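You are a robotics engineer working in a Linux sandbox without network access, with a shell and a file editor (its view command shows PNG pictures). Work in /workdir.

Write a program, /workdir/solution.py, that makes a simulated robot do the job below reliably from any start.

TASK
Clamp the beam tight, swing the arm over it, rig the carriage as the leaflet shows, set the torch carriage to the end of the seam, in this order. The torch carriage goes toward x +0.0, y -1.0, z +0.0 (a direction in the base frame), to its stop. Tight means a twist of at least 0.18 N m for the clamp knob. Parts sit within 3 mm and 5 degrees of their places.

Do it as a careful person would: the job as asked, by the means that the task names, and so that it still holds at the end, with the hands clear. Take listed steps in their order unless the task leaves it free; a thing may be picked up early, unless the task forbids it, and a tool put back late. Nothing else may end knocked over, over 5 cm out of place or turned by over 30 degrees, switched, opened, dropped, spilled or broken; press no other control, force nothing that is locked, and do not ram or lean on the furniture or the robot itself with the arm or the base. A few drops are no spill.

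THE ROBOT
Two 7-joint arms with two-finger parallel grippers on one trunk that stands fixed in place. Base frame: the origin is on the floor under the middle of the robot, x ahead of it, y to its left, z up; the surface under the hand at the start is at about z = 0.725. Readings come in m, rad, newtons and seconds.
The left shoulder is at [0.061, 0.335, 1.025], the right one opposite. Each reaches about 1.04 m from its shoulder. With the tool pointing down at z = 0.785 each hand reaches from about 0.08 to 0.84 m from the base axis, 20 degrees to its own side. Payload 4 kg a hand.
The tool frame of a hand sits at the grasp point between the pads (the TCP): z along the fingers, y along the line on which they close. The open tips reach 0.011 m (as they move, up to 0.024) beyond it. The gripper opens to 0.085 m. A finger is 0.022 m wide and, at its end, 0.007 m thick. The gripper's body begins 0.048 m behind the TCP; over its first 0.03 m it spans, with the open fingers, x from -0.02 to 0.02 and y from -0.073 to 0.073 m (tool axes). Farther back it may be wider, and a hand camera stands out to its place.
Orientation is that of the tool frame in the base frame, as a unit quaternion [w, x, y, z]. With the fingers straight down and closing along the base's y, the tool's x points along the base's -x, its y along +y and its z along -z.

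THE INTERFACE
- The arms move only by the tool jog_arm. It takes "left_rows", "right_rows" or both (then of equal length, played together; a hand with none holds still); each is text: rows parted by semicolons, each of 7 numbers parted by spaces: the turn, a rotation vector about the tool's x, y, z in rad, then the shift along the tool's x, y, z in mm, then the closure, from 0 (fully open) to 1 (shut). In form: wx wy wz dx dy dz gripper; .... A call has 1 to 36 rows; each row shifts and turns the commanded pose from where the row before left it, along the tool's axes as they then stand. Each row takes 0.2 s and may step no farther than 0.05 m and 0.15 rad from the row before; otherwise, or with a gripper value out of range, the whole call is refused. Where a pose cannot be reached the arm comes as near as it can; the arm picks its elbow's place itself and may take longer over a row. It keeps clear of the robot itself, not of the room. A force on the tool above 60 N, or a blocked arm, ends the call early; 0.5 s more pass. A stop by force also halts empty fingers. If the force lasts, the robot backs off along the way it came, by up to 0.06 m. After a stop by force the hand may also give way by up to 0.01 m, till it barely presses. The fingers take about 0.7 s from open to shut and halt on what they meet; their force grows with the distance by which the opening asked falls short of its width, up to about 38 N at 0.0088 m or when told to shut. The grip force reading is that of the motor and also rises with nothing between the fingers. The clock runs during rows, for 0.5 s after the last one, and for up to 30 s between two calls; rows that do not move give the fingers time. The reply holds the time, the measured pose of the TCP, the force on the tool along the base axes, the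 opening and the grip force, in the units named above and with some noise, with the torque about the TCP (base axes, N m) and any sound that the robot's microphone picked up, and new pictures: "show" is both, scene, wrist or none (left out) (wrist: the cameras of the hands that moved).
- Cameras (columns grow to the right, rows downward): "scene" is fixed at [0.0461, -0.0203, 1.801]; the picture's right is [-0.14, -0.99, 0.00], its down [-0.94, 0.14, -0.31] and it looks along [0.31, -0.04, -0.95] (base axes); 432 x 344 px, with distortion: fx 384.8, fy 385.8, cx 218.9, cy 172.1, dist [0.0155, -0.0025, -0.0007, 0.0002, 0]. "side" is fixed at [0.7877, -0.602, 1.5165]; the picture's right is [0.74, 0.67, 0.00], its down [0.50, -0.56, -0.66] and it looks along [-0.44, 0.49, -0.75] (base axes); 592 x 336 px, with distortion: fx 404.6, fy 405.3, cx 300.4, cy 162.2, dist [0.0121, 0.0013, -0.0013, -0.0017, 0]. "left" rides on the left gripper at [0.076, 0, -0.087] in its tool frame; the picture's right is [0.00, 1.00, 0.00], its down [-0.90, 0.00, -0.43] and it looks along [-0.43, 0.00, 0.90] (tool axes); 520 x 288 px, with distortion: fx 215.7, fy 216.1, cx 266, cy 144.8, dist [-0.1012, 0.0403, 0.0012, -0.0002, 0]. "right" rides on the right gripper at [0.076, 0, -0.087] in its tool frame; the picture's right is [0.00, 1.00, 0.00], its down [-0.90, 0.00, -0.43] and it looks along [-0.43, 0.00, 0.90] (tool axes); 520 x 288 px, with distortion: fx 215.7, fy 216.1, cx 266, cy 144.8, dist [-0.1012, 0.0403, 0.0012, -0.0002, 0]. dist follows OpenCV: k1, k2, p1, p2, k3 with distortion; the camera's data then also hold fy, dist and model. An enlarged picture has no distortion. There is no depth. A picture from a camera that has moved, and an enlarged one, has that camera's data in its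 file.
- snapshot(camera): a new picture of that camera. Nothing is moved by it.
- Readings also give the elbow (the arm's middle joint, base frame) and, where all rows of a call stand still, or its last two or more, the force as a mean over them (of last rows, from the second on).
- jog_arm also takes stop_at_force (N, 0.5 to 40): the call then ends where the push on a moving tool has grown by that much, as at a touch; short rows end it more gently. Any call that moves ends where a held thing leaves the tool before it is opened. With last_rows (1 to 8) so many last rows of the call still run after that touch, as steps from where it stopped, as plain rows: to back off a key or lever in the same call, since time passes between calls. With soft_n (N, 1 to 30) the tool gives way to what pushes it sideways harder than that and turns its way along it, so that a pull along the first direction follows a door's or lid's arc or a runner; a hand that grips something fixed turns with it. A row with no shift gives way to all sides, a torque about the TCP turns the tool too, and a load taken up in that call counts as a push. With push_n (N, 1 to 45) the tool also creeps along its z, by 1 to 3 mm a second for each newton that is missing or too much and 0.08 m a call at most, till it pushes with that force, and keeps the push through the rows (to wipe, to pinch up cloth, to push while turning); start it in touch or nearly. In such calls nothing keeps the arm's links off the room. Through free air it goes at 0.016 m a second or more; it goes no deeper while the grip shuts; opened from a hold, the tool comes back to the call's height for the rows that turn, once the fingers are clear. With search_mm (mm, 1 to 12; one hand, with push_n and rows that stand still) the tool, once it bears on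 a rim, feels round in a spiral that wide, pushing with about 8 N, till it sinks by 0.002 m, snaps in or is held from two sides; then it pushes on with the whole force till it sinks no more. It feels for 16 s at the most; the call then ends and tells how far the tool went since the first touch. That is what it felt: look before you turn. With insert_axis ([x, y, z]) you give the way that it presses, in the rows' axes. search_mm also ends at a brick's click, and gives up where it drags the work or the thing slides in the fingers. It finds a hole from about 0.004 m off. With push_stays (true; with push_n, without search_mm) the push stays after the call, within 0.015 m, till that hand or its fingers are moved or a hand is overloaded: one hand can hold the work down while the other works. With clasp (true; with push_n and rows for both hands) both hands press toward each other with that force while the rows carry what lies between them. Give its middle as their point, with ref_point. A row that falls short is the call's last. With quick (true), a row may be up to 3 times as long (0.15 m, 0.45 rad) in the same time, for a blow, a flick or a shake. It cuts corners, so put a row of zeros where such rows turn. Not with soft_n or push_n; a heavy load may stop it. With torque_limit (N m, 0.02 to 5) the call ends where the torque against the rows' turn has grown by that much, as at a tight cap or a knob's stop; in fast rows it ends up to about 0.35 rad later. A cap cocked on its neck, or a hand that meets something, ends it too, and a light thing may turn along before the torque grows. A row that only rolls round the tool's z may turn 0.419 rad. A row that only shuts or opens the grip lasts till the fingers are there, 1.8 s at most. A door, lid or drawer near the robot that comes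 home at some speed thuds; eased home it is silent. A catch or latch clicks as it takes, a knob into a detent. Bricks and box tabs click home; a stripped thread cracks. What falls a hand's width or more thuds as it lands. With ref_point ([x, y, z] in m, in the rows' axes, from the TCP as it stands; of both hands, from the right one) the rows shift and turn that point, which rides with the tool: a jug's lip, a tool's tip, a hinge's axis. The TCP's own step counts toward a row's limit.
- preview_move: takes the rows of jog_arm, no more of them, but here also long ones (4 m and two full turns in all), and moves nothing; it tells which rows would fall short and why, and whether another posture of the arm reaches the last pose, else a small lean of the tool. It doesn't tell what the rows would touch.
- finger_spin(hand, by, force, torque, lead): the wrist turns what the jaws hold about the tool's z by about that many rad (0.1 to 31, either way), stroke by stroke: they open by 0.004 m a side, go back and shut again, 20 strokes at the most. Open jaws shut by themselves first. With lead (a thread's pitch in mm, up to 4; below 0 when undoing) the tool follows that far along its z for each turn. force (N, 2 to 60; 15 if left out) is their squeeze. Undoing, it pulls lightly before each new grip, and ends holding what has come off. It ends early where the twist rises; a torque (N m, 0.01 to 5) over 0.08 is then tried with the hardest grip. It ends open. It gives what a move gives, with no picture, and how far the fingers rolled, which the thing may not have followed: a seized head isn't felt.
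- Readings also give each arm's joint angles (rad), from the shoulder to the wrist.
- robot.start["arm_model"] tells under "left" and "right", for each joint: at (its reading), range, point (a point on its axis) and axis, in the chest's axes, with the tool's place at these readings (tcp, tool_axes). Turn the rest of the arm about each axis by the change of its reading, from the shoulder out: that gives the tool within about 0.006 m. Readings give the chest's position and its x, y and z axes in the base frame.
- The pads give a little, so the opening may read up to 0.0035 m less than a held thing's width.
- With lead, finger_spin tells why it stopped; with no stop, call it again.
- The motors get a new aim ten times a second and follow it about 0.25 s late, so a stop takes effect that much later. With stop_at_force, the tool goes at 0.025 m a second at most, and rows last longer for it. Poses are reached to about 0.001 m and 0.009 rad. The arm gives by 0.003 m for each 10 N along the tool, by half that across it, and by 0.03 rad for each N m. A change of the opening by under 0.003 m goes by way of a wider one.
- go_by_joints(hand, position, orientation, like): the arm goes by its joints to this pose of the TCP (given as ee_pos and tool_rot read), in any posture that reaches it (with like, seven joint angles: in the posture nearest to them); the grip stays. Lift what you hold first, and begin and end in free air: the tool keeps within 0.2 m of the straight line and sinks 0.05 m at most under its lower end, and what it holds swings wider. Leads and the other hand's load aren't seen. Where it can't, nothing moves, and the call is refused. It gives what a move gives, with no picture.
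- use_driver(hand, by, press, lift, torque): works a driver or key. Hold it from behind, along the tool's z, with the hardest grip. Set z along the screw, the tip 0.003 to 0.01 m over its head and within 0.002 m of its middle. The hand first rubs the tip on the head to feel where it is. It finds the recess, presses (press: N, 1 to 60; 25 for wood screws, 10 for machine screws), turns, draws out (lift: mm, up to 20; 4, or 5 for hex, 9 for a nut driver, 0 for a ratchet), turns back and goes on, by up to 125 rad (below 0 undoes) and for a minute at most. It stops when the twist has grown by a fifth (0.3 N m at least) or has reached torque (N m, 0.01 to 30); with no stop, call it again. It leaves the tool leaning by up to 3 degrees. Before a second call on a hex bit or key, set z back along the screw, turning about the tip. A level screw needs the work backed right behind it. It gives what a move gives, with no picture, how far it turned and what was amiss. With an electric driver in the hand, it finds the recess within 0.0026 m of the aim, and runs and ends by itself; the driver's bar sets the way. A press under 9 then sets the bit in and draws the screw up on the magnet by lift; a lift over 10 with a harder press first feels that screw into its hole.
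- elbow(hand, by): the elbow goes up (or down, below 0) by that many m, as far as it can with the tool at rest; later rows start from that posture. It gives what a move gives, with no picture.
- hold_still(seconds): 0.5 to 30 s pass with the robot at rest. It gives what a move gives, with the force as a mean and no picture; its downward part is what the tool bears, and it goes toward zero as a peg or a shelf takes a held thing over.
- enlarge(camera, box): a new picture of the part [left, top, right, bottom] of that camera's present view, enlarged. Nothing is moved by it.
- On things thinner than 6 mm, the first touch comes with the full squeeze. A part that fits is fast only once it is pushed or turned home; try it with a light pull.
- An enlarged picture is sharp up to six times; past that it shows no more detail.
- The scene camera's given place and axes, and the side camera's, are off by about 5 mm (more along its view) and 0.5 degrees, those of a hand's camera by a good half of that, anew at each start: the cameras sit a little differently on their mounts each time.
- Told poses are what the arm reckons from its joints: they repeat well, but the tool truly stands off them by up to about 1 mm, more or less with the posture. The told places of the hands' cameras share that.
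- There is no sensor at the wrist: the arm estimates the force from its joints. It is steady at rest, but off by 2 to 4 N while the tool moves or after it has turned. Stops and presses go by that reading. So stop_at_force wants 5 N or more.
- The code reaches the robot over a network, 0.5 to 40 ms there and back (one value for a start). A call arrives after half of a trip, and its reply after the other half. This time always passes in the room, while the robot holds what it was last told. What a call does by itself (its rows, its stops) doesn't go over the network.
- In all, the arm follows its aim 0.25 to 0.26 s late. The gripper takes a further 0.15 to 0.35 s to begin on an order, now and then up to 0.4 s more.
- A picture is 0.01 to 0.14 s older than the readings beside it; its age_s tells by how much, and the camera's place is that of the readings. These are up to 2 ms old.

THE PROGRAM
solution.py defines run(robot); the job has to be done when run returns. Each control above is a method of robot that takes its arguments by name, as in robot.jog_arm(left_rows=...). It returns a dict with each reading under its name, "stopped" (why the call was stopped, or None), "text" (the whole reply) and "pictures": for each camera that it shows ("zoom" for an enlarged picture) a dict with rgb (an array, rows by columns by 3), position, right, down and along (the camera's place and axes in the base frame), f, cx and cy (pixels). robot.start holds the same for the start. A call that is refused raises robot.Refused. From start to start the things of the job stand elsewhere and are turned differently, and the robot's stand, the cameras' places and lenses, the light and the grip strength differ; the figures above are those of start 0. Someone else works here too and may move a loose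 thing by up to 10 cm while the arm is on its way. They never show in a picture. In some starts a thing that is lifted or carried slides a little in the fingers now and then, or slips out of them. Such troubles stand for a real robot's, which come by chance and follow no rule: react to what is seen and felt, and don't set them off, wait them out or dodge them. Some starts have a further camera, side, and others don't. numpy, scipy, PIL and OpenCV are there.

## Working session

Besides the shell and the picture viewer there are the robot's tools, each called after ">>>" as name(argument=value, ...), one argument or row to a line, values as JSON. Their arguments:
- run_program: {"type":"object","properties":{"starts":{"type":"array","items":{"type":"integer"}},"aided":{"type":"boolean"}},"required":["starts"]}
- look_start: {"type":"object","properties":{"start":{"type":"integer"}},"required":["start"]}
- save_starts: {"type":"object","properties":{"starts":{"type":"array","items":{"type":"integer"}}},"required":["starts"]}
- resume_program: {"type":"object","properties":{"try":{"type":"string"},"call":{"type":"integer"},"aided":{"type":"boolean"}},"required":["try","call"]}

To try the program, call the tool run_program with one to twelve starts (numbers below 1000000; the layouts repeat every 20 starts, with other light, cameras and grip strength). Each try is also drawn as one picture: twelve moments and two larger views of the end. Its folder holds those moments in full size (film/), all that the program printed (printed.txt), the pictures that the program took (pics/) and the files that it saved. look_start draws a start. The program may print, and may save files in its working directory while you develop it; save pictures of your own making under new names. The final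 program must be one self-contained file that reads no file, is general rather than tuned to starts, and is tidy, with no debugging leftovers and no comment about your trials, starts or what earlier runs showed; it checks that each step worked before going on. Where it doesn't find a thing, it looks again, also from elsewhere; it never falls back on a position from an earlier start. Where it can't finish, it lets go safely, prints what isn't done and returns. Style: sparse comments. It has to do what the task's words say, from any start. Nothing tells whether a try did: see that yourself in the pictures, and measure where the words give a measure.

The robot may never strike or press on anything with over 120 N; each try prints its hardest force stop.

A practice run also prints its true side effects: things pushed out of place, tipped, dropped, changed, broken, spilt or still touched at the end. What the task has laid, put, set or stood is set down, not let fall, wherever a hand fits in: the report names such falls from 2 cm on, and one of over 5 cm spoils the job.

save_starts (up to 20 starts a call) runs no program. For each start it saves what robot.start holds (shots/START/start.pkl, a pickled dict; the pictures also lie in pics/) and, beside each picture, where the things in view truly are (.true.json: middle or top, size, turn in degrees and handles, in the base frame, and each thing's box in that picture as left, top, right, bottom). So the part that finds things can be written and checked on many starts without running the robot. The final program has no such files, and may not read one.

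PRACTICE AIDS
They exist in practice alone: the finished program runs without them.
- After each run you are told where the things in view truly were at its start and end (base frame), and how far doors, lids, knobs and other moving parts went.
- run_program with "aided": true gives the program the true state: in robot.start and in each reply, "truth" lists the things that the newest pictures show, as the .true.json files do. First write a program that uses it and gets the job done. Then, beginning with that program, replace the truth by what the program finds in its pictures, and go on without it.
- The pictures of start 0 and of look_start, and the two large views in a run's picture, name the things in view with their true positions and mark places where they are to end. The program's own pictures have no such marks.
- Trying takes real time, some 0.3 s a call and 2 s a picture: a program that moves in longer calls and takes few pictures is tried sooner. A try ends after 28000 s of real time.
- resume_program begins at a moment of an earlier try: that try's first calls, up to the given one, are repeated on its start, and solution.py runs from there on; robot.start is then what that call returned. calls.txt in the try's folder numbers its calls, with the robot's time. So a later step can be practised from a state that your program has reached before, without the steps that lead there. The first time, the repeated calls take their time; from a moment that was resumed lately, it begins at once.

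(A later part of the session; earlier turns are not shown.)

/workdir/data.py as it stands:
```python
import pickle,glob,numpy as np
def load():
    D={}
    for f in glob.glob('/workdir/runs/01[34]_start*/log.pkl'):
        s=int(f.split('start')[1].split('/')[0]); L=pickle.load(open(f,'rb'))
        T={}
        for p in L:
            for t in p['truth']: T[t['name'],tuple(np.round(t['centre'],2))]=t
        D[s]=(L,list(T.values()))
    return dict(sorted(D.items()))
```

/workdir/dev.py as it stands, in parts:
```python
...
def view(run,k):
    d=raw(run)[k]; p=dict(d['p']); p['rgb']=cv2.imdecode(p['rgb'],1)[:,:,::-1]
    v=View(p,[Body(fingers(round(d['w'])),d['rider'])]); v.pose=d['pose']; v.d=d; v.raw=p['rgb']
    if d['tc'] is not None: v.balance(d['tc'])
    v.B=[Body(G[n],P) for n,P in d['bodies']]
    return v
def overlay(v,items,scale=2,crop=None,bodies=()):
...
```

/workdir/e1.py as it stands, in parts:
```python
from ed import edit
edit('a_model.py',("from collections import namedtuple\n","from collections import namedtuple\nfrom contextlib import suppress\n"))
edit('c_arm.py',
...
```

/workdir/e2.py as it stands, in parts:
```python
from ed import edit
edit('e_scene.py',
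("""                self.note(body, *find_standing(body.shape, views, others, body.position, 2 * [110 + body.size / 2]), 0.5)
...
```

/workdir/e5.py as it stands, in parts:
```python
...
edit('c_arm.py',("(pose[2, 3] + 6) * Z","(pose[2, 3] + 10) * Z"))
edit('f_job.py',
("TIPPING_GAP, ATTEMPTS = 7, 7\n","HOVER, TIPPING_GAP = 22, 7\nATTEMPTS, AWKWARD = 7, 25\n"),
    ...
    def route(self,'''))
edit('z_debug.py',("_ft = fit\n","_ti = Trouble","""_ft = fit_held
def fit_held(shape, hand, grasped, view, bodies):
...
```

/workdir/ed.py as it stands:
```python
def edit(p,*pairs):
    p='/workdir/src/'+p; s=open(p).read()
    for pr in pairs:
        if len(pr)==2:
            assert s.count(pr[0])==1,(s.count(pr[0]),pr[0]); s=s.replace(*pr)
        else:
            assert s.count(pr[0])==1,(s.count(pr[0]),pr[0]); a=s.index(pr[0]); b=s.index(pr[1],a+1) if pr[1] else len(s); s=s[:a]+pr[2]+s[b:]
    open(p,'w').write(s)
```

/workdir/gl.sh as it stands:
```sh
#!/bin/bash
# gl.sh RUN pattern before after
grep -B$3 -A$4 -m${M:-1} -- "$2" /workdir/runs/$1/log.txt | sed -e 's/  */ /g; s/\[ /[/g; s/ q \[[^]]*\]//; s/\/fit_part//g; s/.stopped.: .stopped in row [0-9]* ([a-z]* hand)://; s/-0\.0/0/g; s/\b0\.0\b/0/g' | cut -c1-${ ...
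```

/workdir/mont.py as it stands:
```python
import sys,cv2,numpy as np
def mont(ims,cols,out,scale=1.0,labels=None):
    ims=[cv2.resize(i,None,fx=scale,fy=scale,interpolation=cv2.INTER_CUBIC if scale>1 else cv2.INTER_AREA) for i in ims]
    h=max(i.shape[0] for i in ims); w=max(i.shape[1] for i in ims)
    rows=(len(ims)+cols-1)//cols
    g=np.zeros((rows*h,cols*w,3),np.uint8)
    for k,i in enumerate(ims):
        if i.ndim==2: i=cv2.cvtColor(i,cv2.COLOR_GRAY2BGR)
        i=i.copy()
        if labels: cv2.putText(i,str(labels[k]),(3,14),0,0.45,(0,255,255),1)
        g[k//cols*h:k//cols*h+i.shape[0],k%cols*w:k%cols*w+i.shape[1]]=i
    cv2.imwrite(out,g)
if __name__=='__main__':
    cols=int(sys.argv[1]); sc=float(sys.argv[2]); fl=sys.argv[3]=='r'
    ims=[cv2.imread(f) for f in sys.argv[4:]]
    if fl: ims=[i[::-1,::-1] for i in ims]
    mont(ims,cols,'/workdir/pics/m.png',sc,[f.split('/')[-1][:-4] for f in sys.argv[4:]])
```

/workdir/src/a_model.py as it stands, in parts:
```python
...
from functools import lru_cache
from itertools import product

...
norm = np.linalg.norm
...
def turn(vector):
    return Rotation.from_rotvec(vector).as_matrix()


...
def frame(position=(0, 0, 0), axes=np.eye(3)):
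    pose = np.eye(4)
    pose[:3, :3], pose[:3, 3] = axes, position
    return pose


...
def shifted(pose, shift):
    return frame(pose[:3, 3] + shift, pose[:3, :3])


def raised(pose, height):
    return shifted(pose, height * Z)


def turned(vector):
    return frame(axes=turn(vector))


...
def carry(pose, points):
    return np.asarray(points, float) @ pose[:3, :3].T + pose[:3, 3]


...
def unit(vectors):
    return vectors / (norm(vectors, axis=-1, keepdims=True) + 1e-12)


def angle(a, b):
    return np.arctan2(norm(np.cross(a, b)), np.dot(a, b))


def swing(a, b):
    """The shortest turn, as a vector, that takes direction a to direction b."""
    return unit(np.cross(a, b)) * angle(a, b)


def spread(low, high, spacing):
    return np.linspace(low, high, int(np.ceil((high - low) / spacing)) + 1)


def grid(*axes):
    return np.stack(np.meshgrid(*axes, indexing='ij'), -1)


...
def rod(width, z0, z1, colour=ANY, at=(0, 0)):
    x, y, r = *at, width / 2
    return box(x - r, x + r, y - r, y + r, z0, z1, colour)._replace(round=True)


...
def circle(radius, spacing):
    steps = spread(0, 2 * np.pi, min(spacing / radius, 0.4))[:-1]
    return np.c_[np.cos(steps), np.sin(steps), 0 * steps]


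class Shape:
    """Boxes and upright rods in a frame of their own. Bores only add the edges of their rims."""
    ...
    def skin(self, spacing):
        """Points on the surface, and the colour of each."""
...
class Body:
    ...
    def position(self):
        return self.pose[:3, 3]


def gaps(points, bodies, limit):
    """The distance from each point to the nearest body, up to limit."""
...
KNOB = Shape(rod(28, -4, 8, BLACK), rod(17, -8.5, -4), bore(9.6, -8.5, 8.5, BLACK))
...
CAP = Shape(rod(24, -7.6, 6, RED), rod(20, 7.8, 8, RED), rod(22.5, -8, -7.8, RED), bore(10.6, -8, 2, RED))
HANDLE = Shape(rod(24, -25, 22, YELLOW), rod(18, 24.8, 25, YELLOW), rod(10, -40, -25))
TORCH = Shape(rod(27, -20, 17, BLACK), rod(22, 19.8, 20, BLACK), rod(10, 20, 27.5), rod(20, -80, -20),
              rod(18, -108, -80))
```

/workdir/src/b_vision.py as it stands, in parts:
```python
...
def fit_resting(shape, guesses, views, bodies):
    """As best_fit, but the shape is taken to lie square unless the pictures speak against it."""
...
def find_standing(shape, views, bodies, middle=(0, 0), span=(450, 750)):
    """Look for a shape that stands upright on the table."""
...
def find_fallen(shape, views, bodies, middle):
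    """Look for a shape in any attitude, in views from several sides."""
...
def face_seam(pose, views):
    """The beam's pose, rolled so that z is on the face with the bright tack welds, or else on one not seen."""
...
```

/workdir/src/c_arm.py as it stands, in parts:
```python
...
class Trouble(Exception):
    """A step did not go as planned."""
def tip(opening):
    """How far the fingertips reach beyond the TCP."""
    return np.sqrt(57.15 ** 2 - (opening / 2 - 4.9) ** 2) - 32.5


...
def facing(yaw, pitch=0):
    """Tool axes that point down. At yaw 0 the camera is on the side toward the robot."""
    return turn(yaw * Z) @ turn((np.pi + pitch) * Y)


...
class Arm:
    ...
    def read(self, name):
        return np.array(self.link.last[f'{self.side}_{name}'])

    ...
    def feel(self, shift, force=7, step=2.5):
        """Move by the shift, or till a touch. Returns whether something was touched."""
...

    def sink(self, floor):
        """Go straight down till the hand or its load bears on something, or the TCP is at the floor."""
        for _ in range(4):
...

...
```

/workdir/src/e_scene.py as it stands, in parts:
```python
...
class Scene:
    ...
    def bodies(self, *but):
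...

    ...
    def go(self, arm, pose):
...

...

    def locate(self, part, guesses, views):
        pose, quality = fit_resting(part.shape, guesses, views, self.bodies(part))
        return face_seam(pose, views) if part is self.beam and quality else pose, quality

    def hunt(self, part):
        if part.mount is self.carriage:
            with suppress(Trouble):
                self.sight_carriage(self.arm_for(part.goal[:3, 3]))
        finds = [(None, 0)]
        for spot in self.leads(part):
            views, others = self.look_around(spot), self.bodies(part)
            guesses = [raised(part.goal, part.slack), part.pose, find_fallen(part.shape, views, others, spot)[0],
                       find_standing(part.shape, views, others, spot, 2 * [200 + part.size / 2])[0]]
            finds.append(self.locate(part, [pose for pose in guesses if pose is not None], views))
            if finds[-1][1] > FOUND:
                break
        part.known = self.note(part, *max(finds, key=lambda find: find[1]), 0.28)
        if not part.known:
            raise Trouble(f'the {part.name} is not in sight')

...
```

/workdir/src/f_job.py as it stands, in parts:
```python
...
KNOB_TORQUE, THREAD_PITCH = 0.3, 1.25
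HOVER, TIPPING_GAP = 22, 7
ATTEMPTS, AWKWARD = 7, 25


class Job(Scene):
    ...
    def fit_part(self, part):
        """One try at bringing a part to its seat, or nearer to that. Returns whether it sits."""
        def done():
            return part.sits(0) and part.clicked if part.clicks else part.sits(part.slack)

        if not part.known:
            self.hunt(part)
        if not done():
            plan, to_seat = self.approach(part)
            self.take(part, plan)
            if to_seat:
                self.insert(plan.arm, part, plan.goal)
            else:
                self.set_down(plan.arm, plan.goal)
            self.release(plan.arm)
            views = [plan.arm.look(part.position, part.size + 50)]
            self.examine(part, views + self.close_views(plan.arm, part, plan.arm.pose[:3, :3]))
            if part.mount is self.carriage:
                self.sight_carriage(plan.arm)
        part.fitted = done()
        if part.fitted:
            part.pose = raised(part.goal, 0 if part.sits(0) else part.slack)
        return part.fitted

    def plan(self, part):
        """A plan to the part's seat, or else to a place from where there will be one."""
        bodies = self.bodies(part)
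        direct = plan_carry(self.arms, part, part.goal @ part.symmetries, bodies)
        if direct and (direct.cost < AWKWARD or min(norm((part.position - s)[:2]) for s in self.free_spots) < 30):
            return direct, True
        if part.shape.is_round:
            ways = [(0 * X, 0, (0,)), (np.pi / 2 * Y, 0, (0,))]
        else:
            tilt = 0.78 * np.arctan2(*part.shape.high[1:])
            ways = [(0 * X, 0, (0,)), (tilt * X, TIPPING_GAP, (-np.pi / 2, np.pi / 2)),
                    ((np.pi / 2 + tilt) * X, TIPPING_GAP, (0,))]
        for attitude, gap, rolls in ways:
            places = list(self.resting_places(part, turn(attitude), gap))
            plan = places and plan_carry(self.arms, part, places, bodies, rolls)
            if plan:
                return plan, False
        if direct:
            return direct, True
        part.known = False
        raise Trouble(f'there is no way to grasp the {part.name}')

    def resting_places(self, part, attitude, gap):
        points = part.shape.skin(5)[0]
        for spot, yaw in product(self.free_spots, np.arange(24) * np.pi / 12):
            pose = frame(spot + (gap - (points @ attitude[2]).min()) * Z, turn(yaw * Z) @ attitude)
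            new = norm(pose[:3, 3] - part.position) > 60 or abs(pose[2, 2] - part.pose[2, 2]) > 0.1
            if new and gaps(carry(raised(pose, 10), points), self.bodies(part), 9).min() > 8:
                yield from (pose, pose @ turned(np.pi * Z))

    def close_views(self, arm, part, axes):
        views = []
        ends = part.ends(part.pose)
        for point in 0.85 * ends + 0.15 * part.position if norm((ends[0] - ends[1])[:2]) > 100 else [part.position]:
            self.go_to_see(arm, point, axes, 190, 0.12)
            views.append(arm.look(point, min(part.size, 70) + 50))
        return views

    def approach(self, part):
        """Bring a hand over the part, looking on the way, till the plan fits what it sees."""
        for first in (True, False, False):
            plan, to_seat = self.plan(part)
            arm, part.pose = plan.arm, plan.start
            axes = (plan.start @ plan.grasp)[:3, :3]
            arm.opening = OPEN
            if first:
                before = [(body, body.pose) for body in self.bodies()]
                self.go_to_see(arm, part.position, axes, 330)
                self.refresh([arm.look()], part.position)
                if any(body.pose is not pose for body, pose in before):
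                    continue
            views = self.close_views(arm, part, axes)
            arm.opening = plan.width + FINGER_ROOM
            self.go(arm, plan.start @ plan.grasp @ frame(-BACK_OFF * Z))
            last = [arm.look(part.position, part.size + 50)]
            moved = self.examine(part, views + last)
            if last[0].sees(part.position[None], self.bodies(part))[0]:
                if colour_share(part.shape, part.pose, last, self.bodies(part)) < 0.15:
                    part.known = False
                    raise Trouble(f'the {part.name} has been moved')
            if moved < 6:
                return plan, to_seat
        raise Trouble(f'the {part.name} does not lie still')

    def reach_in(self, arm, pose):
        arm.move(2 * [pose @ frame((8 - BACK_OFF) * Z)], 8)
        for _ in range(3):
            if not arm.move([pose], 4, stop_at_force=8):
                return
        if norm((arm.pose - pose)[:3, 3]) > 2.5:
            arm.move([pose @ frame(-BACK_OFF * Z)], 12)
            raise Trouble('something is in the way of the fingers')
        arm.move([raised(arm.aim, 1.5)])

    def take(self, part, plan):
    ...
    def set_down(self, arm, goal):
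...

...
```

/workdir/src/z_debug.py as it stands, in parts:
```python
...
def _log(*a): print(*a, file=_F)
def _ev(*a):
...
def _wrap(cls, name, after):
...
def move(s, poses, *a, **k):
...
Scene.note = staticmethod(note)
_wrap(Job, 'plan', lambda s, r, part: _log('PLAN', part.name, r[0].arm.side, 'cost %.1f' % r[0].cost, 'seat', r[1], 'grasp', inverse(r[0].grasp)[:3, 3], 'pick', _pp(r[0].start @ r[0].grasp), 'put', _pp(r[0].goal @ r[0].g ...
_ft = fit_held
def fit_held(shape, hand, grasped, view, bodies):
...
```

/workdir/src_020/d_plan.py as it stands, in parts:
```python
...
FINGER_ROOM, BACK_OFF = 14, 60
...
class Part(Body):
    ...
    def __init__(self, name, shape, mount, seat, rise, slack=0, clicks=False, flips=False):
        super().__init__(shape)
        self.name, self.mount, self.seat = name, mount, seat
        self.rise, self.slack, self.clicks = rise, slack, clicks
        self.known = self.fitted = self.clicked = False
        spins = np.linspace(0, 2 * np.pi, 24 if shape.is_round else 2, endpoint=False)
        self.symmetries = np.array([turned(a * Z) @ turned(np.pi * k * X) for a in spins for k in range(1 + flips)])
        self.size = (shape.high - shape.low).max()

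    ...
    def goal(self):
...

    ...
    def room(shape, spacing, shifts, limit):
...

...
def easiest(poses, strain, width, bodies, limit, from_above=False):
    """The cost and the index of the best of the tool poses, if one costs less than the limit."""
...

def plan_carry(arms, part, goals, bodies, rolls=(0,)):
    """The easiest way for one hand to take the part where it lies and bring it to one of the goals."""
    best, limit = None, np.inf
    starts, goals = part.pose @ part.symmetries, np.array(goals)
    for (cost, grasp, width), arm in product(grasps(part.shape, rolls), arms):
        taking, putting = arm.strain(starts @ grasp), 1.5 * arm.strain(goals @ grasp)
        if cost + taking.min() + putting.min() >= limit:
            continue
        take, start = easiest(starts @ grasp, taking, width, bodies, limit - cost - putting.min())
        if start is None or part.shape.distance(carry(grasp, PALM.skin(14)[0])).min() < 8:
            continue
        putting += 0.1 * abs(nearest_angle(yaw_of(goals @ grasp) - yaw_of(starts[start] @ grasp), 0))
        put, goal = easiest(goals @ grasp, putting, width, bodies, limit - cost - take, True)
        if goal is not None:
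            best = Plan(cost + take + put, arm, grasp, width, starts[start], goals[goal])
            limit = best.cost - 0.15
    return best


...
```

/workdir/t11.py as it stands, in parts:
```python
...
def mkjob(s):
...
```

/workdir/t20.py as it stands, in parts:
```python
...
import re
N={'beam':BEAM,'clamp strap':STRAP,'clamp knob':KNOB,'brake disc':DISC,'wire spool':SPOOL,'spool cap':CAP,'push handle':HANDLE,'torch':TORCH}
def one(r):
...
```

```bash
cd /workdir && for r in 203 209 210 214 217; do ./gl.sh 023_start$r 'did not close' 4 30 | grep -E 'NOTE (examine|hunt)|grip/take' | head -3 | cut -c1-130; echo; done; awk '/DONE fit_part wire spool/{f=1} f' runs/023_start219/log.txt | grep -E 'NOTE (examine|hunt)|grip/take|PLAN|##|HOLD|view.*(approach|look_around)|sink|release' | sed -e 's/  */ /g; s/\[ /[/g; s/ q \[[^]]*\]//; s/\/fit_part//g; s/ r\[[^]]*\]//; s/{.*//; s/spool cap //; s/ F \[[^]]*\]//' | grep -v -E 'view.*(approach|look_around)|release' | cut -c1-150
```

```text
NOTE examine/approach clamp strap q0.92 True [161.1 220.5 6.0] z[0 0 -57.3] x-40.9 d[0 0.1 0]
 197 285.5 l grip/take [161.3 220.4 26.9] y139 l0 e[0.1 -0.1 0.1] r[1 -2 1] F [0.2 1.1 -1.0] w0.0 
NOTE hunt clamp strap q0.88 True [185.8 176.3 6.0] z[0 0 57.3] x139.8 d[24.7 -44.2 0]

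NOTE examine/approach clamp knob q0.92 True [-177.5 85.3 8.5] z[0 0 57.3] x-106.3 d[1.1 -0.3 0]
 281 566.3 r grip/take [-177.4 85.0 25.9] y-106 l0 e[0.1 -0.2 0] r[2 0 -2] F [0.3 0.5 -0.5] w0.0 
NOTE hunt/tighten clamp knob q0.83 True [-141.5 170.0 8.5] z[0 0 57.3] x174.9 d[36.0 84.7 0]

NOTE examine/approach clamp strap q0.90 True [81.5 319.6 6.0] z[0 0 -57.3] x-72.7 d[-0.1 0.3 0]
 193 256.6 l grip/take [81.2 318.8 26.5] y107 l0 e[-0.2 -0.5 -0.3] r[0 3 -2] F [0.3 0.4 0.8] w0.0 
NOTE hunt clamp strap q0.82 True [24.5 292.7 6.0] z[0 0 57.3] x120.6 d[-57.0 -26.9 0]

NOTE examine/approach clamp knob q0.89 True [-61.2 -272.3 8.5] z[0 0 57.3] x-58.3 d[0.2 0.2 0]
 292 626.0 r grip/take [-60.9 -272.0 25.4] y-59 l0 e[0.1 0.1 -0.4] r[-2 -1 -4] F [-0.7 -0.1 -1.2] w0.0 
NOTE hunt/tighten clamp knob q0.84 True [-138.2 -289.8 8.5] z[0 0 57.3] x177.7 d[-77.0 -17.5 0]

NOTE examine/approach clamp knob q0.87 True [-175.3 228.9 8.5] z[0 0 57.3] x171.3 d[0 -0.5 0]
 226 298.9 l grip/take [-174.8 229.1 25.5] y171 l0 e[0.6 0.3 -0.2] r[5 0 0] F [-0.1 -0.8 -2.7] w0.0 
NOTE hunt/tighten clamp knob q0.83 True [-146.7 277.8 8.5] z[0 0 57.3] x0 d[28.6 48.9 0]

PLAN left cost 2.5 seat True grasp [-0.0 0.0 19.2] pick [122.1 323.8 27.2] y-161 l0 put [61.0 170.0 115.2] y-120 l0 0.7s
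NOTE examine/approach q0.79 True [121.8 323.9 8.0] z[0.0 0.0 57.3] x-160.6 d[-0.3 0.1 0.0]
 434 919.8 l grip/take [122.0 323.5 27.0] y-161 l0 e[0.2 -0.4 -0.1] w0.0 
## 434 TROUBLE the fingers did not close on the spool cap
NOTE hunt q0.67 True [214.8 314.7 8.0] z[0.0 0.0 -57.3] x166.3 d[93.0 -9.2 -0.0]
PLAN left cost 16.3 seat False grasp [0.0 0.0 25.2] pick [203.7 325.3 28.0] y-44 l38 put [-175.2 -3.1 27.1] y-135 l52 4.3s
NOTE examine/approach q0.64 True [214.1 315.3 8.0] z[0.0 -0.0 -57.3] x136.3 d[-0.7 0.6 -0.0]
 471 970.6 l grip/take [203.1 326.4 28.1] y-44 l38 e[0.1 0.3 0.1] w24.1 
HOLD view 87 sup 0.65 d [-0.8 -0.2 2.2] deg [0.0 -4.5 -0.0] foot [-0.3 -0.2 1.8]
 483 993.5 l feel/sink/lower [-177.3 -4.9 27.2] y-135 l57 e[-0.2 0.2 6.0] w24.1 
NOTE examine q0.58 True [-155.5 8.0 12.0] z[41.9 39.1 0.0] x133.1 d[5.9 -3.2 0.6]
PLAN left cost 1.7 seat False grasp [0.0 0.0 19.2] pick [-155.5 8.0 31.2] y-137 l0 put [8.0 -30.0 43.0] y-165 l0 3.1s
NOTE examine/approach q0.53 True [-155.7 7.8 12.0] z[42.8 38.1 -0.0] x-48.3 d[-0.1 -0.2 -0.0]
 509 1026.7 l grip/take [-155.5 7.9 31.5] y-138 l0 e[0.1 0.1 0.2] w23.5 
HOLD view 94 sup 0.32 d [0.0 -0.2 -0.7] deg [-0.0 -1.0 0.0] foot [0.0 -0.2 -0.8]
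## slid 1 s0.32
 517 1036.9 l feel/sink/lower [8.4 -30.3 42.7] y-165 l0 e[0.1 -0.3 5.5] w23.5 
NOTE examine q0.40 True [8.4 -26.9 24.0] z[55.6 13.9 -0.0] x-75.9 d[0.2 3.4 0.8]
PLAN left cost 1.6 seat False grasp [0.0 0.0 19.2] pick [8.4 -27.0 43.2] y-166 l0 put [-161.1 11.1 31.0] y-165 l0 7.7s
NOTE examine/approach q0.40 True [8.4 -26.7 24.0] z[55.6 13.9 -0.0] x-75.9 d[-0.1 0.2 -0.0]
 543 1070.4 l grip/take [8.6 -26.5 43.9] y-166 l0 e[0.1 0.2 0.9] w23.5 
HOLD view 101 sup 0.49 d [-0.3 0.3 -0.2] deg [0.0 1.9 0.2] foot [-0.3 0.2 0.1]
 551 1080.7 l feel/sink/lower [-160.8 10.5 31.1] y-165 l0 e[0.0 -0.6 5.1] w23.5 
NOTE examine q0.55 True [-161.5 9.6 12.0] z[55.4 14.7 -0.0] x-75.2 d[-0.5 -0.9 0.8]
PLAN left cost 1.6 seat False grasp [0.0 0.0 19.2] pick [-161.5 9.5 31.2] y-165 l0 put [8.0 -30.0 43.0] y-165 l0 3.8s
NOTE examine/approach q0.62 True [-161.4 9.5 10.7] z[55.1 14.8 -4.7] x13.9 d[0.1 -0.0 -1.3]
 577 1113.3 l grip/take [-160.3 9.3 29.8] y-165 l5 e[-0.6 -0.5 -0.0] w23.5 
HOLD view 108 sup 0.32 d [-0.6 -0.3 -1.1] deg [-0.0 1.7 -0.0] foot [-0.6 -0.3 -0.9]
## slid 1 s0.32
 586 1124.5 l feel/sink/lower [7.2 -31.2 42.5] y-165 l0 e[-0.2 -1.1 5.9] w23.5 
NOTE examine q0.33 True [7.8 -30.5 24.0] z[56.0 12.2 -0.0] x-77.8 d[0.1 0.5 0.6]
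PLAN left cost 1.7 seat False grasp [0.0 0.0 19.2] pick [7.8 -30.6 43.2] y-168 l0 put [-161.1 11.1 31.0] y-165 l0 6.2s
NOTE examine/approach q0.34 True [7.5 -30.6 24.0] z[55.5 14.3 -0.0] x-75.6 d[-0.4 -0.0 -0.0]
 612 1157.0 l grip/take [7.1 -31.1 43.4] y-166 l0 e[-0.3 -0.3 0.2] w23.5 
HOLD view 115 sup 0.50 d [0.2 -0.3 0.5] deg [-0.0 -0.2 -0.1] foot [0.2 -0.3 0.5]
 623 1169.8 l feel/sink/lower [-161.9 10.6 31.3] y-165 l1 e[-0.1 -0.3 6.3] w23.5 
NOTE examine q0.63 True [-161.3 10.9 11.4] z[55.0 15.4 -4.9] x14.8 d[0.2 0.2 -0.5]
PLAN left cost 2.1 seat False grasp [0.0 0.0 19.2] pick [-159.7 11.3 30.5] y-164 l5 put [8.0 -30.0 43.0] y-165 l0 3.0s
NOTE examine/approach q0.56 True [-161.2 10.6 12.0] z[56.3 10.5 -0.0] x-79.4 d[0.1 -0.3 0.6]
 649 1199.7 l grip/take [-161.3 10.0 30.9] y-170 l0 e[-0.1 -0.3 -0.1] w23.5 
HOLD view 122 sup 0.31 d [0.4 0.3 -0.1] deg [0.0 7.3 0.1] foot [0.5 0.3 0.9]
## slid 1 s0.31
 659 1211.7 l feel/sink/lower [7.7 -30.6 43.2] y-165 l0 e[-0.1 -0.5 7.0] w23.5 
NOTE examine q0.37 True [8.1 -30.7 24.0] z[55.1 15.7 -0.0] x-74.0 d[0.2 -0.2 -0.3]
## 670 TROUBLE the fingers did not close on the spool cap
```

```bash
cd /workdir && grep -E 'view (7[89]|8[0-9]|9[0-9]|10[0-9]) ' runs/023_start219/log.txt | grep -v HOLD | awk '{printf "%s:%s ", $3, substr($4,1,8)}'; cat > t21.py <<'E'
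from dev import *
r='023_start219'
ims=[]
def test(ks,pos,z):
    V=[view(r,k) for k in ks]; B=[b for b in V[0].B if b.shape is not CAP]
    P=frame(pos,turn(swing(Z,unit(np.array(z,float))+1e-6)))
    o=[fit_resting(CAP,[g],V,B) for g in (P,P@turned(np.pi*X))]
    print(ks,'true %.2f flipped %.2f'%(o[0][1],o[1][1]))
    for v in V: ims.append(overlay(v,[(Shape(rod(1,0,.1)),P)],2 if len(ks)==4 else 1,150))
    return V,B
V,B=test([80,81,82,83],(214.5,315,8),(0,0,1))
for f in (find_fallen(CAP,V,B,np.array([121.8,323.9,8])),find_standing(CAP,V,B,(121.8,323.9),(212,212))): print(f[1],None if f[0] is None else f[0][:3,2:].T)
test([85,86],(214.5,315,8),(0,0,1))
test([92,93],(-155.7,7.8,12),(-42.8,-38.1,0))
test([99,100],(8.4,-26.7,24),(-55.6,-13.9,0))
test([106,107],(-161.4,9.5,12),(-55.6,-13.9,0))
cv2.imwrite('pics/m.png',np.vstack([np.hstack(ims[:6]),np.hstack(ims[6:12])]))
E
python3 t21.py
```

```text
78:approach 79:sight_ca 80:look_aro 81:look_aro 82:look_aro 83:look_aro 84:approach 85:close_vi 86:approach 87:check_ho 88:fit_part 89:close_vi 90:sight_ca 91:approach 92:close_vi 93:approach 94:check_ho 95:fit_part 96:close_vi 97:sight_ca 98:approach 99:close_vi 100:approach 101:check_ho 102:fit_part 103:close_vi 104:sight_ca 105:approach 106:close_vi 107:approach 108:check_ho 109:fit_part [80, 81, 82, 83] true 0.63 flipped 0.66
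0.7215790387139148 [[  0.07   0.04  -1.  ]
 [215.4  314.81   6.2 ]]
0.6338816736929435 [[  0.     0.     1.  ]
 [215.24 314.62   8.  ]]
[85, 86] true 0.80 flipped 0.64
[92, 93] true 0.71 flipped 0.53
[99, 100] true 0.49 flipped 0.39
[106, 107] true 0.73 flipped 0.63
```

View /workdir/pics/m.png

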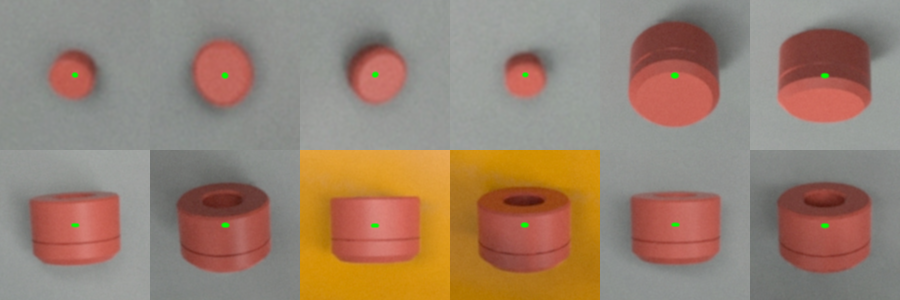

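```bash
cd /workdir && cat > t22.py <<'E'
from dev import *
from multiprocessing import Pool
import re
N={'clamp knob':KNOB,'spool cap':CAP,'push handle':HANDLE,'torch':TORCH}
def one(r):
    out=[]; ks=[]
    for l in open(f'runs/{r}/log.txt'):
        m=re.match(r'\s*\d+ view (\d+)',l)
        if m: ks.append(int(m[1]))
        m=re.match(r'NOTE examine/(\w+)\S* (.*) q([\d.]+) True \[([^\]]*)\] z\[([^\]]*)\]',l)
        if not m or m[2] not in N: continue
        sh=N[m[2]]; V=[view(r,k) for k in ks[-2:]]; pos,z=(np.array(m[k].split(),float) for k in (4,5))
        B=[b for b in V[-1].B if not (b.shape is sh and norm(b.position-pos)<30)]
        P=frame(pos,turn(swing(Z,unit(z)+1e-6)))
        o=[fit_resting(sh,[g],V,B) for g in (P,P@turned(np.pi*X))]
        out.append((r,m[2],m[1],ks[-1],z[2]/57.3,o[0][1],o[1][1]))
    return out
R=sum(Pool(8).map(one,[r.split('/')[-1] for r in sys.argv[1:] if '219' not in r]),[])
for n in N:
  for w in ('approach','fit_part','tighten'):
    a=np.array([o[5:] for o in R if o[1]==n and o[2]==w])
    if len(a): print(n,w,len(a),'lowest q',np.sort(a[:,0])[:3],'lowest margins',np.sort(a[:,0]-a[:,1])[:5])
E
python3 t22.py runs/02[013]*; grep -h '^NOTE examine' runs/02[013]_*/log.txt | grep -E 'beam|strap|disc|wire' | sed -E 's/NOTE examine\/([a-z_]*)[^ ]* (.*) q([0-9.]*) .*/\1 \2 \3/' | sort | awk '{k=$1" "$2; n[k]++; if(n[k]<=4) s[k]=s[k]" "$NF} END{for(k in s) print k, s[k]}'
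```

```text
clamp knob approach 75 lowest q [0.32 0.84 0.85] lowest margins [0.11 0.24 0.26 0.26 0.27]
clamp knob fit_part 70 lowest q [0.77 0.78 0.78] lowest margins [0.24 0.24 0.24 0.24 0.25]
clamp knob tighten 70 lowest q [0.75 0.75 0.76] lowest margins [0.23 0.24 0.24 0.24 0.25]
spool cap approach 38 lowest q [0.77 0.77 0.77] lowest margins [0.1  0.11 0.11 0.12 0.14]
spool cap fit_part 38 lowest q [0.79 0.81 0.81] lowest margins [0.15 0.17 0.17 0.17 0.17]
push handle approach 54 lowest q [0.64 0.65 0.65] lowest margins [0.11 0.12 0.12 0.13 0.13]
push handle fit_part 32 lowest q [0.41 0.66 0.66] lowest margins [0.08 0.13 0.14 0.14 0.15]
torch approach 35 lowest q [0.54 0.56 0.58] lowest margins [0.14 0.17 0.18 0.18 0.19]
torch fit_part 32 lowest q [0.47 0.52 0.54] lowest margins [0.09 0.11 0.12 0.13 0.13]
approach wire  0.27 0.83 0.83 0.84
approach clamp  0.83 0.84 0.84 0.84
fit_part wire  0.09 0.83 0.83 0.83
approach beam  0.55 0.59 0.61 0.63
fit_part brake  0.73 0.73 0.73 0.75
fit_part beam  0.68 0.69 0.69 0.70
approach brake  0.75 0.75 0.75 0.76
fit_part clamp  0.85 0.86 0.86 0.87
```

```bash
cd /workdir && cat > e6.py <<'E'
from ed import edit
edit('e_scene.py',
("    def locate(","    def hunt(",'''    def locate(self, part, guesses, views):
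        """The part's pose near one of the guesses, with a check of which end or face is up."""
        pose, quality = fit_resting(part.shape, guesses, views, self.bodies(part))
        if not quality or part.flips:
            return pose, quality
        if part is self.beam:
            return face_seam(pose, views), quality
        flipped = fit_resting(part.shape, [pose @ turned(np.pi * X)], views, self.bodies(part))
        return flipped if flipped[1] > quality + 0.05 * pose[2, 2] else (pose, quality)

'''))
edit('d_plan.py',("self.rise, self.slack, self.clicks = rise, slack, clicks","self.rise, self.slack, self.clicks, self.flips = rise, slack, clicks, flips"))
E
python3 e6.py; cat t11.py; nproc; grep -h -A14 'held thing left' runs/02[0-3]*/log.txt runs/01[89]*/log.txt | grep -c xx; for r in runs/01[89]* runs/02*; do awk -v r=${r: -3} '/^ *[0-9]+ .*held thing left/{s=$0; sub(/^[^\[]*/,"",s); sub(/\].*/,"]",s); f=1} f&&/NOTE hunt/{print r, s, $0; f=0}' $r/log.txt; done | sed 's/  */ /g; s/NOTE hunt[^ ]*//'
```

```text
# offline planner test on true layouts
from dev import *
from truths import truth
from data import load
import sys
D=load()
SH={'short tacked beam':(BEAM,0,0),'clamp strap':(STRAP,0,90),'clamp knob':(KNOB,0,0),'brake disc':(DISC,0,0),'mini wire spool':(SPOOL,0,0),'spool cap':(CAP,0,0),'push handle':(HANDLE,7.5,0),'machine torch':(TORCH,40,0),'torch block':(BLOCK,46.5,0)}
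def tpose(t):
    sh,dz,dy=SH[t['name']]
    return frame([t['centre'][0]*1000,t['centre'][1]*1000,np.mean(t['foot_top_z'])*1000+dz],turn(np.radians(t['yaw']+dy)*Z))
class R: pass
def mkjob(s):
    r=R(); r.start=pickle.load(open(f'shots/{s}/start.pkl','rb')); j=Job(r)
    T=truth(s)+([t for t in D[s][1] if 'leaflet' in t['name']] if s in D else [])
    O=(np.array([t for t in T if t['name']=='torch carriage'][0]['centre'])-[.061,.125,.042])*1000
    for a in j.arms: a.base=frame(-O)
    for sh in {v[0] for v in SH.values()}:
        P=sorted([shifted(tpose(t),-O) for t in T if t['name'] in SH and SH[t['name']][0] is sh],key=lambda p:p[1,3])
        for b,p in zip(sorted([b for b in j.parts+[j.block] if b.shape is sh],key=lambda b:getattr(b,'seat',frame())[1,3]),P): b.pose=p; b.known=True
    for t in T:
        if 'leaflet' in t['name']: j.leaflet.pose=frame(np.array(t['centre'])*1000-O,turn(np.radians(t['yaw']+90)*Z))@turned(-LEAFLET_SLOPE*Y)@frame((-162,0,0))
    return j
def pp(T): return '%d/%d'%(np.degrees(yaw_of(T)),round(np.degrees(angle(T[:3,2],-Z))))
if __name__=='__main__':
  for s in map(int,sys.argv[1:]):
    j=mkjob(s); o=[]; t0=time.time()
    for p in (j.beam,*j.straps,*j.knobs,j.disc,j.spool,j.cap,j.handle,j.torch):
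        if p is j.disc: j.swing_arm.pose=j.swing_arm.pose@turned(-np.pi/2*Z)
        t=time.time()
        try:
            pl,_=j.plan(p)
            if pl.cost>7 or (pl.goal@pl.grasp)[2,2]>-0.999 or s==0: o.append('%s %s c%.1f %s>%s d%.0f,%.1f %.0fs'%(p.name.split()[-1],pl.arm.side[0],pl.cost,pp(pl.start@pl.grasp),pp(pl.goal@pl.grasp),inverse(pl.grasp)[0,3],tip(pl.width)-inverse(pl.grasp)[2,3],time.time()-t))
        except Trouble as e: o.append(p.name+' NONE')
        p.pose=p.goal
        if p in j.knobs:
            p.pose=raised(p.goal,7); pl=plan_hold(j.arms,p,j.bodies(p),along_axis=True); p.pose=p.goal
            if not pl or pl.cost>4: o.append('spin %s'%(pl and (pl.arm.side,round(pl.cost,1)),))
    pl=plan_hold(j.arms,j.handle,j.bodies(j.handle),shift=-220*Y)
    print(s,'%.0fs'%(time.time()-t0),' | '.join(o),'| slide',pl and (pl.arm.side[0]+' '+pp(pl.start@pl.grasp)),flush=True)
2
0
120 [ 77.0 -109.0 117.6]  torch q0.61 True [ 177.9 -228.6 13.5] z[32.9 46.9 0.0] x-35.0 d[ 109.3 -120.2 -87.1]
122 [-100.7 22.2 96.7]  torch q0.25 False [-52.7 -10.0 84.2] z[-14.3 27.2 48.4] x4.0 d[ 44.8 -38.8 4.9]
125 [-102.3 -72.8 89.5]  torch q0.53 True [-118.2 -137.6 85.1] z[45.5 34.8 -0.0] x-52.6 d[-18.1 -56.3 12.8]
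126 [-78.6 -71.1 350.8]  torch q0.27 False [-79.0 151.8 80.5] z[ 6.9 -37.8 42.5] x2.0 d[ 79.7 168.2 49.8]
129 [ 119.9 -279.8 188.7]  torch q0.66 True [ 120.8 -280.9 113.6] z[-0.0 0.0 57.3] x76.2 d[ 1.1 -1.1 -62.1]
130 [ 58.5 -339.1 44.0]  clamp strap q0.91 True [ 100.5 -391.1 6.0] z[ 0.0 0.0 57.3] x138.5 d[ 41.9 -51.9 -17.0]
136 [ 83.4 -29.7 123.1]  push handle q0.64 True [241.7 7.2 12.0] z[-12.8 55.8 -0.0] x12.9 d[158.2 36.9 -98.5]
137 [-20.8 38.8 263.6]  torch q0.54 True [ -4.7 -3.6 120.0] z[ 0.0 -0.0 57.3] x0.0 d[ 16.0 -42.4 -130.5]
209 [-128.2 -38.6 53.8]  clamp knob q0.86 True [-148.3 10.0 8.5] z[ 0.0 0.0 57.3] x82.3 d[-20.1 48.5 -27.7]
209 [ 121.1 -280.5 181.9]  torch q0.62 True [ 120.7 -280.1 113.4] z[-0.0 0.0 57.3] x134.6 d[ -0.6 0.3 -54.9]
215 [-136.9 11.6 109.0]  beam q0.64 True [-154.9 13.2 12.5] z[ 0.0 0.0 57.3] x93.8 d[-18.0 1.5 -82.2]
216 [ 127.7 -240.4 230.1]  torch q0.58 True [ 154.4 -299.1 113.2] z[ 0.0 0.0 57.3] x127.6 d[ 27.0 -58.6 -104.0]
```

```bash
cd /workdir && cat > e7.py <<'E'
from ed import edit
edit('f_job.py',
("""        points = part.shape.skin(5)[0]
        for spot""","""        \"\"\"Free poses in an attitude. A round part is laid with its top toward the robot, where a hand gets at it.\"\"\"
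        points = part.shape.skin(5)[0]
        for spot"""),
("""            new = norm(pose""","""            if part.shape.is_round and pose[0, 2] > pose[2, 2] - 0.7:
                continue
            new = norm(pose"""))
E
python3 e7.py; cat > t23.py <<'E'
from t11 import *
from multiprocessing import Pool
def setup(seed):
    rng=np.random.default_rng(seed)
    while True:
        s=int(rng.integers(20))
        try: j=mkjob(s)
        except Exception: continue
        if all(p.known for p in j.parts): break
    j.free_spots.append(j.beam.position*[1,1,0])
    order=(j.beam,*j.straps,*j.knobs,j.disc,j.spool,j.cap,j.handle,j.torch)
    k=seed%10; p=order[k]
    for q in order[:k]: q.pose=q.goal; q.fitted=True
    if k>=5: j.swing_arm.pose=j.swing_arm.pose@turned(-np.pi/2*Z)
    B=j.bodies(p); pts=p.shape.skin(4)[0]
    while True:
        f=rng.uniform(); xy=(f*p.position+(1-f)*p.goal[:3,3])[:2]+rng.normal(0,35,2)
        if p.shape.is_round: a=1 if k>=8 else rng.choice([0,1,2])
        else: a=rng.choice([0,0,1,2])
        A=turn(rng.uniform(0,7)*Z if k else (1.57+rng.normal(0,.15))*Z)@turn(a*np.pi/2*X)
        lv=12 if -114<xy[0]<106 and abs(xy[1])<225 else 0
        P=frame((*xy,lv-(pts@A[2]).min()),A)
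        free=lambda P: gaps(carry(raised(P,0.6),pts),B,2).min()>0.3
        if not free(P): continue
        rolled=False
        if p.shape.is_round and a==1 and rng.uniform()<0.6:
            d=unit(np.cross(Z,P[:3,2]))*rng.choice([-1,1])
            for _ in range(120):
                Q=shifted(P,d)
                if not free(Q): rolled=True; break
                if lv and not(-114<Q[0,3]<106 and abs(Q[1,3])<225): break
                P=Q
        break
    p.pose=P
    return j,p,'%d L%d %s a%d%s %s'%(seed,s,p.name.split()[-1],a,'R'*rolled,P[:2,3].round())
def one(seed):
    j,p,name=setup(seed); o=[]; t=time.time()
    for n in range(5):
        try: pl,seat=j.plan(p)
        except Trouble: o.append('NONE'); break
        o.append('%s%.0f'%(pl.arm.side[0],pl.cost))
        if seat: o.append('ok'); break
        p.pose=pl.goal
        if not p.shape.is_round and abs(p.pose[2,:3]).max()<0.99:
            k=abs(p.pose[2,:3]).argmax(); A=turn(swing(p.pose[:3,k]*np.sign(p.pose[2,k]),Z))@p.pose[:3,:3]
            p.pose=frame((*p.position[:2],(12 if abs(p.position[0])<100 else 0)+p.shape.high[k]),A)
    return name,o,time.time()-t
if __name__=='__main__':
    seeds=eval(sys.argv[1]); R=Pool(2).map(one,seeds,1)
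    for n,o,t in R:
        if o[-1]!='ok' or len(o)>3: print(n,*o,'%.0fs'%t)
    print(sum(o[-1]=='ok' for _,o,_ in R),'of',len(R))
E
time python3 t23.py 'range(100)'
```

```text
Still running in the background as job /tmp/bash_jobs.1000/6fa4ad51c60b (pid 5913).
```

```bash
cat /tmp/bash_jobs.1000/6fa4ad51c60b/std{out,err}
```

```text
0 L17 beam a1 [-150. -156.] NONE 6s
1 L9 strap a1 [ -48. -428.] r9 l8 l8 l8 l8 52s
2 L16 strap a0 [-104.  198.] NONE 14s
4 L14 knob a2 [ -12. -194.] NONE 14s
9 L8 torch a1 [-10.  42.] NONE 9s
17 L14 cap a0 [ -0. 188.] NONE 101s
24 L7 knob a1 [ 129. -408.] r2 r2 r2 r2 r2 26s
29 L18 torch a1R [-20. -87.] NONE 10s
35 L2 disc a1R [ 17. 240.] l2 l2 l2 l2 l2 199s
37 L3 cap a2 [-21. 267.] l19 r2 r2 r2 r2 43s
39 L19 torch a1R [  30. -205.] NONE 5s
40 L11 beam a1 [-150.   85.] NONE 18s
47 L1 cap a2 [-177.  142.] r19 l2 r2 l2 r2 43s
48 L2 handle a1 [105.   2.] l3 l2 l2 l2 l2 63s
49 L0 torch a1R [  90. -109.] NONE 6s
52 L19 strap a1 [-32. 313.] l8 l8 l8 l8 l8 49s
53 L15 knob a2 [-95. 285.] l20 l3 l2 l2 l2 41s
57 L1 cap a2 [  9. 242.] l18 r2 l2 r2 l2 68s
59 L15 torch a1R [ 161. -238.] NONE 4s
60 L3 beam a1 [-160.   58.] NONE 25s
62 L8 strap a1 [ -4. 171.] NONE 13s
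67 L15 cap a1 [-96. 258.] l3 l2 l2 l2 l2 35s
68 L9 handle a1R [ 91. -78.] r9 l3 r2 r2 r2 55s
70 L12 beam a2 [  2. -40.] NONE 15s
72 L19 strap a1 [-18. 283.] l8 l8 l8 l8 l8 45s
79 L2 torch a1 [  93. -108.] NONE 8s
80 L18 beam a1 [-168.  -26.] NONE 14s
81 L1 strap a0 [-103. -191.] NONE 10s
83 L14 knob a0 [-83. 187.] NONE 87s
84 L13 knob a2 [  35. -107.] NONE 9s
88 L10 handle a1R [12. 33.] NONE 31s
89 L17 torch a1 [  2. -51.] NONE 8s
90 L13 beam a2 [-1. 40.] NONE 6s
91 L14 strap a2 [ -40. -211.] NONE 13s
92 L8 strap a1 [ 11. 261.] l8 r7 r7 r7 r7 52s
93 L19 knob a2 [-65. 286.] NONE 3s
94 L0 knob a1R [ -16. -140.] NONE 23s
97 L2 cap a2 [ -7. 191.] NONE 22s
99 L19 torch a1 [  -3. -148.] NONE 15s
61 of 100

real	13m2.695s
user	23m32.163s
sys	0m10.359s
```

```bash
cd /workdir && cat > e8.py <<'E'
from ed import edit
edit('d_plan.py',
("""def plan_carry(arms, part, goals, bodies, rolls=(0,)):
    \"\"\"The easiest way for one hand to take the part where it lies and bring it to one of the goals.\"\"\"
    best, limit = None, np.inf
    starts, goals = part.pose @ part.symmetries, np.array(goals)
""","""def plan_carry(arms, part, pose, goals, bodies, rolls=(0,)):
    \"\"\"The easiest way for one hand to take the part at a pose and bring it to one of the goals.\"\"\"
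    if not len(goals):
        return None
    best, limit = None, np.inf
    starts, goals = pose @ part.symmetries, np.array(goals)
"""),
("self.known = self.fitted = self.clicked = False","self.known = self.staged = self.fitted = self.clicked = False"))
open('/workdir/src/d_plan.py','a').write('''

def plan_drag(arms, part, bodies):
    """An arm, the pose of its shut fingertips on top of a hemmed-in part, and a stroke toward more room."""
    points = carry(part.pose, part.shape.skin(4)[0])
    top = np.r_[part.position[:2], points[norm((points - part.position)[:, :2], axis=1) < 10, 2].max()]
    inside = part.position + 0.9 * (points - part.position) + Z
    around = part.position + np.vstack([r * circle(1, 0.3) + h * Z for r, h in ((22, 0), (35, 5), (50, 25), (75, 70))])
    lying = part.shape.is_round and abs(part.pose[2, 2]) < 0.7
    best, limit = None, np.inf
    for way in circle(1, 0.4):
        shifts = takewhile(lambda s: gaps(inside + s, bodies, 1).min() > 0, np.outer(spread(10, 100, 10), way))
        ends = [(100 * (gaps(around + s, bodies, 2) < 1).mean() + norm(s) / 15, norm(s)) for s in shifts]
        if not ends:
            continue
        cost, length = min(ends)
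        stroke = way * (18 if lying and abs(way @ part.pose[:3, 2]) < 0.9 else min(length, 50))
        yaws = np.arctan2(way[1], way[0]) + np.arange(0, 6, np.pi if lying else np.pi / 4)
        axes = [turn(lean) @ facing(yaw) for lean in (0 * X, *(0.4 * circle(1, 1)[::2])) for yaw in yaws]
        poses = np.array([frame(top - tip(0) * a[:, 2], a) for a in axes])
        for arm in arms:
            strain = arm.strain(poses) + arm.strain(frame(stroke) @ poses)
            swept = bodies + [Body(body.shape, shifted(body.pose, -stroke)) for body in bodies]
            press, k = easiest(poses, strain, 0, swept, limit - cost)
            if k is not None:
                best, limit = (arm, poses[k], stroke), cost + press
    return best
''')
edit('a_model.py',("from itertools import product","from itertools import product, takewhile"))
edit('f_job.py',
("HOVER, TIPPING_GAP = 22, 7\nATTEMPTS, AWKWARD = 7, 25\n","HOVER, TIPPING_GAP = 22, 11\nATTEMPTS, AWKWARD = 12, 25\n"),
("    def plan(self, part):","    def close_views(",'''    def plan(self, part):
        """A plan to the part's seat or else to a stopover, if there is any, and whether it leads to the seat."""
        bodies = self.bodies(part)
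        direct = plan_carry(self.arms, part, part.pose, part.goal @ part.symmetries, bodies)
        if not direct or direct.cost > AWKWARD and not part.staged:
            for goals, rolls in self.stopovers(part):
                plan = plan_carry(self.arms, part, part.pose, goals, bodies, rolls)
                if plan:
                    return plan, False
        return direct, True

    def stopovers(self, part):
        """Sets of poses, with the rolls of the grasp: those that connect with the seat, then any others."""
        spots = list(self.free_spots)
        for sign in (-1, 1):
            cells = grid(spread(-40, 140, 20), sign * spread(300, 420, 20), [0]).reshape(-1, 3)
            spots.append(cells[gaps(cells, self.bodies(part, self.table), 120).argmax()])
        attitudes = [0 * X] * (part in self.on_table) + [np.pi / 2 * Y] * part.shape.is_round
        for attitude in attitudes:
            places = (self.resting_places(part, [spot], attitude) for spot in spots)
            plans = filter(None, (plan_carry(self.arms, part, part.goal, p, self.bodies(part)) for p in places))
            yield [pose for plan in plans for pose in plan.goal @ part.symmetries], (0,)
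        for attitude in attitudes:
            yield self.resting_places(part, spots, attitude), (0,)
        if not part.shape.is_round:
            tilt = 0.82 * np.arctan2(*part.shape.high[1:])
            yield self.resting_places(part, spots, tilt * X, TIPPING_GAP), (-np.pi / 2, np.pi / 2)
            yield self.resting_places(part, spots, (np.pi / 2 + tilt) * X, TIPPING_GAP), (0,)

    def resting_places(self, part, spots, attitude, gap=0):
        points, axes, places = part.shape.skin(5)[0], turn(attitude), []
        for spot, yaw in product(spots, np.arange(24) * np.pi / 12):
            pose = frame(spot + (gap - (points @ axes[2]).min()) * Z, turn(yaw * Z) @ axes)
            new = norm(pose[:3, 3] - part.position) > 60 or angle(pose[:3, 2], part.pose[:3, 2]) > 0.4
            if new and gaps(carry(raised(pose, 10), points), self.bodies(part), 9).min() > 8:
                places += [pose, pose @ turned(np.pi * Z)]
        return places

'''),
("""            plan, to_seat = self.approach(part)
            self.take(part, plan)
""","""            plan, to_seat = self.approach(part)
            if not plan:
                self.drag(part)
                return False
            self.take(part, plan)
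"""),
("""                self.set_down(plan.arm, plan.goal)
""","""                self.set_down(plan.arm, plan.goal)
                part.staged = True
"""),
("""            plan, to_seat = self.plan(part)
""","""            plan, to_seat = self.plan(part)
            if not plan:
                return None, False
"""),
("    def reach_in(self",'''    def drag(self, part):
        """Slide or roll a part that cannot be grasped, with the shut fingertips on its top."""
        plan = plan_drag(self.arms, part, self.bodies(part))
        if not plan:
            part.known = False
            raise Trouble(f'there is no way to get at the {part.name}')
        arm, pose, stroke = plan
        arm.opening = 0
        self.go(arm, pose @ frame(-BACK_OFF * Z))
        part.known = False
        arm.move(2 * [raised(pose, 12)], 8)
        arm.sink(pose[2, 3] - 4)
        arm.move([raised(arm.aim, -1.5)])
        arm.feel(stroke, 15)
        arm.move(3 * [arm.aim @ frame(-BACK_OFF * Z)], 4)

    def reach_in(self'''))
edit('z_debug.py',("lambda s, r, part: _log('PLAN'","lambda s, r, part: r[0] and _log('PLAN'"),("_ft = fit_held","_wrap(Job, 'drag', lambda s, r, part: _ev('drag', part.name))\n_wrap(Job, 'set_down', lambda s, r, *a: _ev('set_down', s.taken.name))\n_ft = fit_held"))
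E
python3 e8.py && python3 - <<'E'
s=open('/workdir/t23.py').read()
a=s.index('def one(seed)'); b=s.index("if __name__")
s=s[:a]+'''def one(seed):
    j,p,name=setup(seed); o=[]; t=time.time()
    for n in range(8):
        pl,seat=j.plan(p)
        if not pl:
            d=plan_drag(j.arms,p,j.bodies(p))
            if not d: o.append('NONE'); break
            st=d[2]
            if p.shape.is_round and abs(p.pose[2,2])<.7: st=(st+(st@p.pose[:3,2])*p.pose[:3,2])/2
            p.pose=shifted(p.pose,st); o.append('d%d,%d'%tuple(st[:2])); continue
        o.append('%s%.0f'%(pl.arm.side[0],pl.cost))
        if seat: o.append('ok'); break
        p.pose=pl.goal; p.staged=True
        if not p.shape.is_round and abs(p.pose[2,:3]).max()<0.99:
            k=(abs(p.pose[2,:3])/p.shape.high).argmax(); A=turn(swing(p.pose[:3,k]*np.sign(p.pose[2,k]),Z))@p.pose[:3,:3]
            p.pose=frame((*p.position[:2],(12 if abs(p.position[0])<100 and abs(p.position[1])<220 else 0)+p.shape.high[k]),A)
    print(name,*o,'%.0fs'%(time.time()-t),flush=True)
    return o[-1]=='ok'
if __name__=='__main__':
    R=Pool(2).map(one,eval(sys.argv[1]),1); print(sum(R),'of',len(R))
'''
open('/workdir/t23.py','w').write(s)
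E
timeout 3000 python3 t23.py '[0,1,9,24,29,37,39,48,49,59,67,68,79,88,89,99,2,4,40,70,84,94]' > t23.out 2>&1; cat t23.out
```

```text
Still running in the background as job /tmp/bash_jobs.1000/935f1103fd86 (pid 6021).
```

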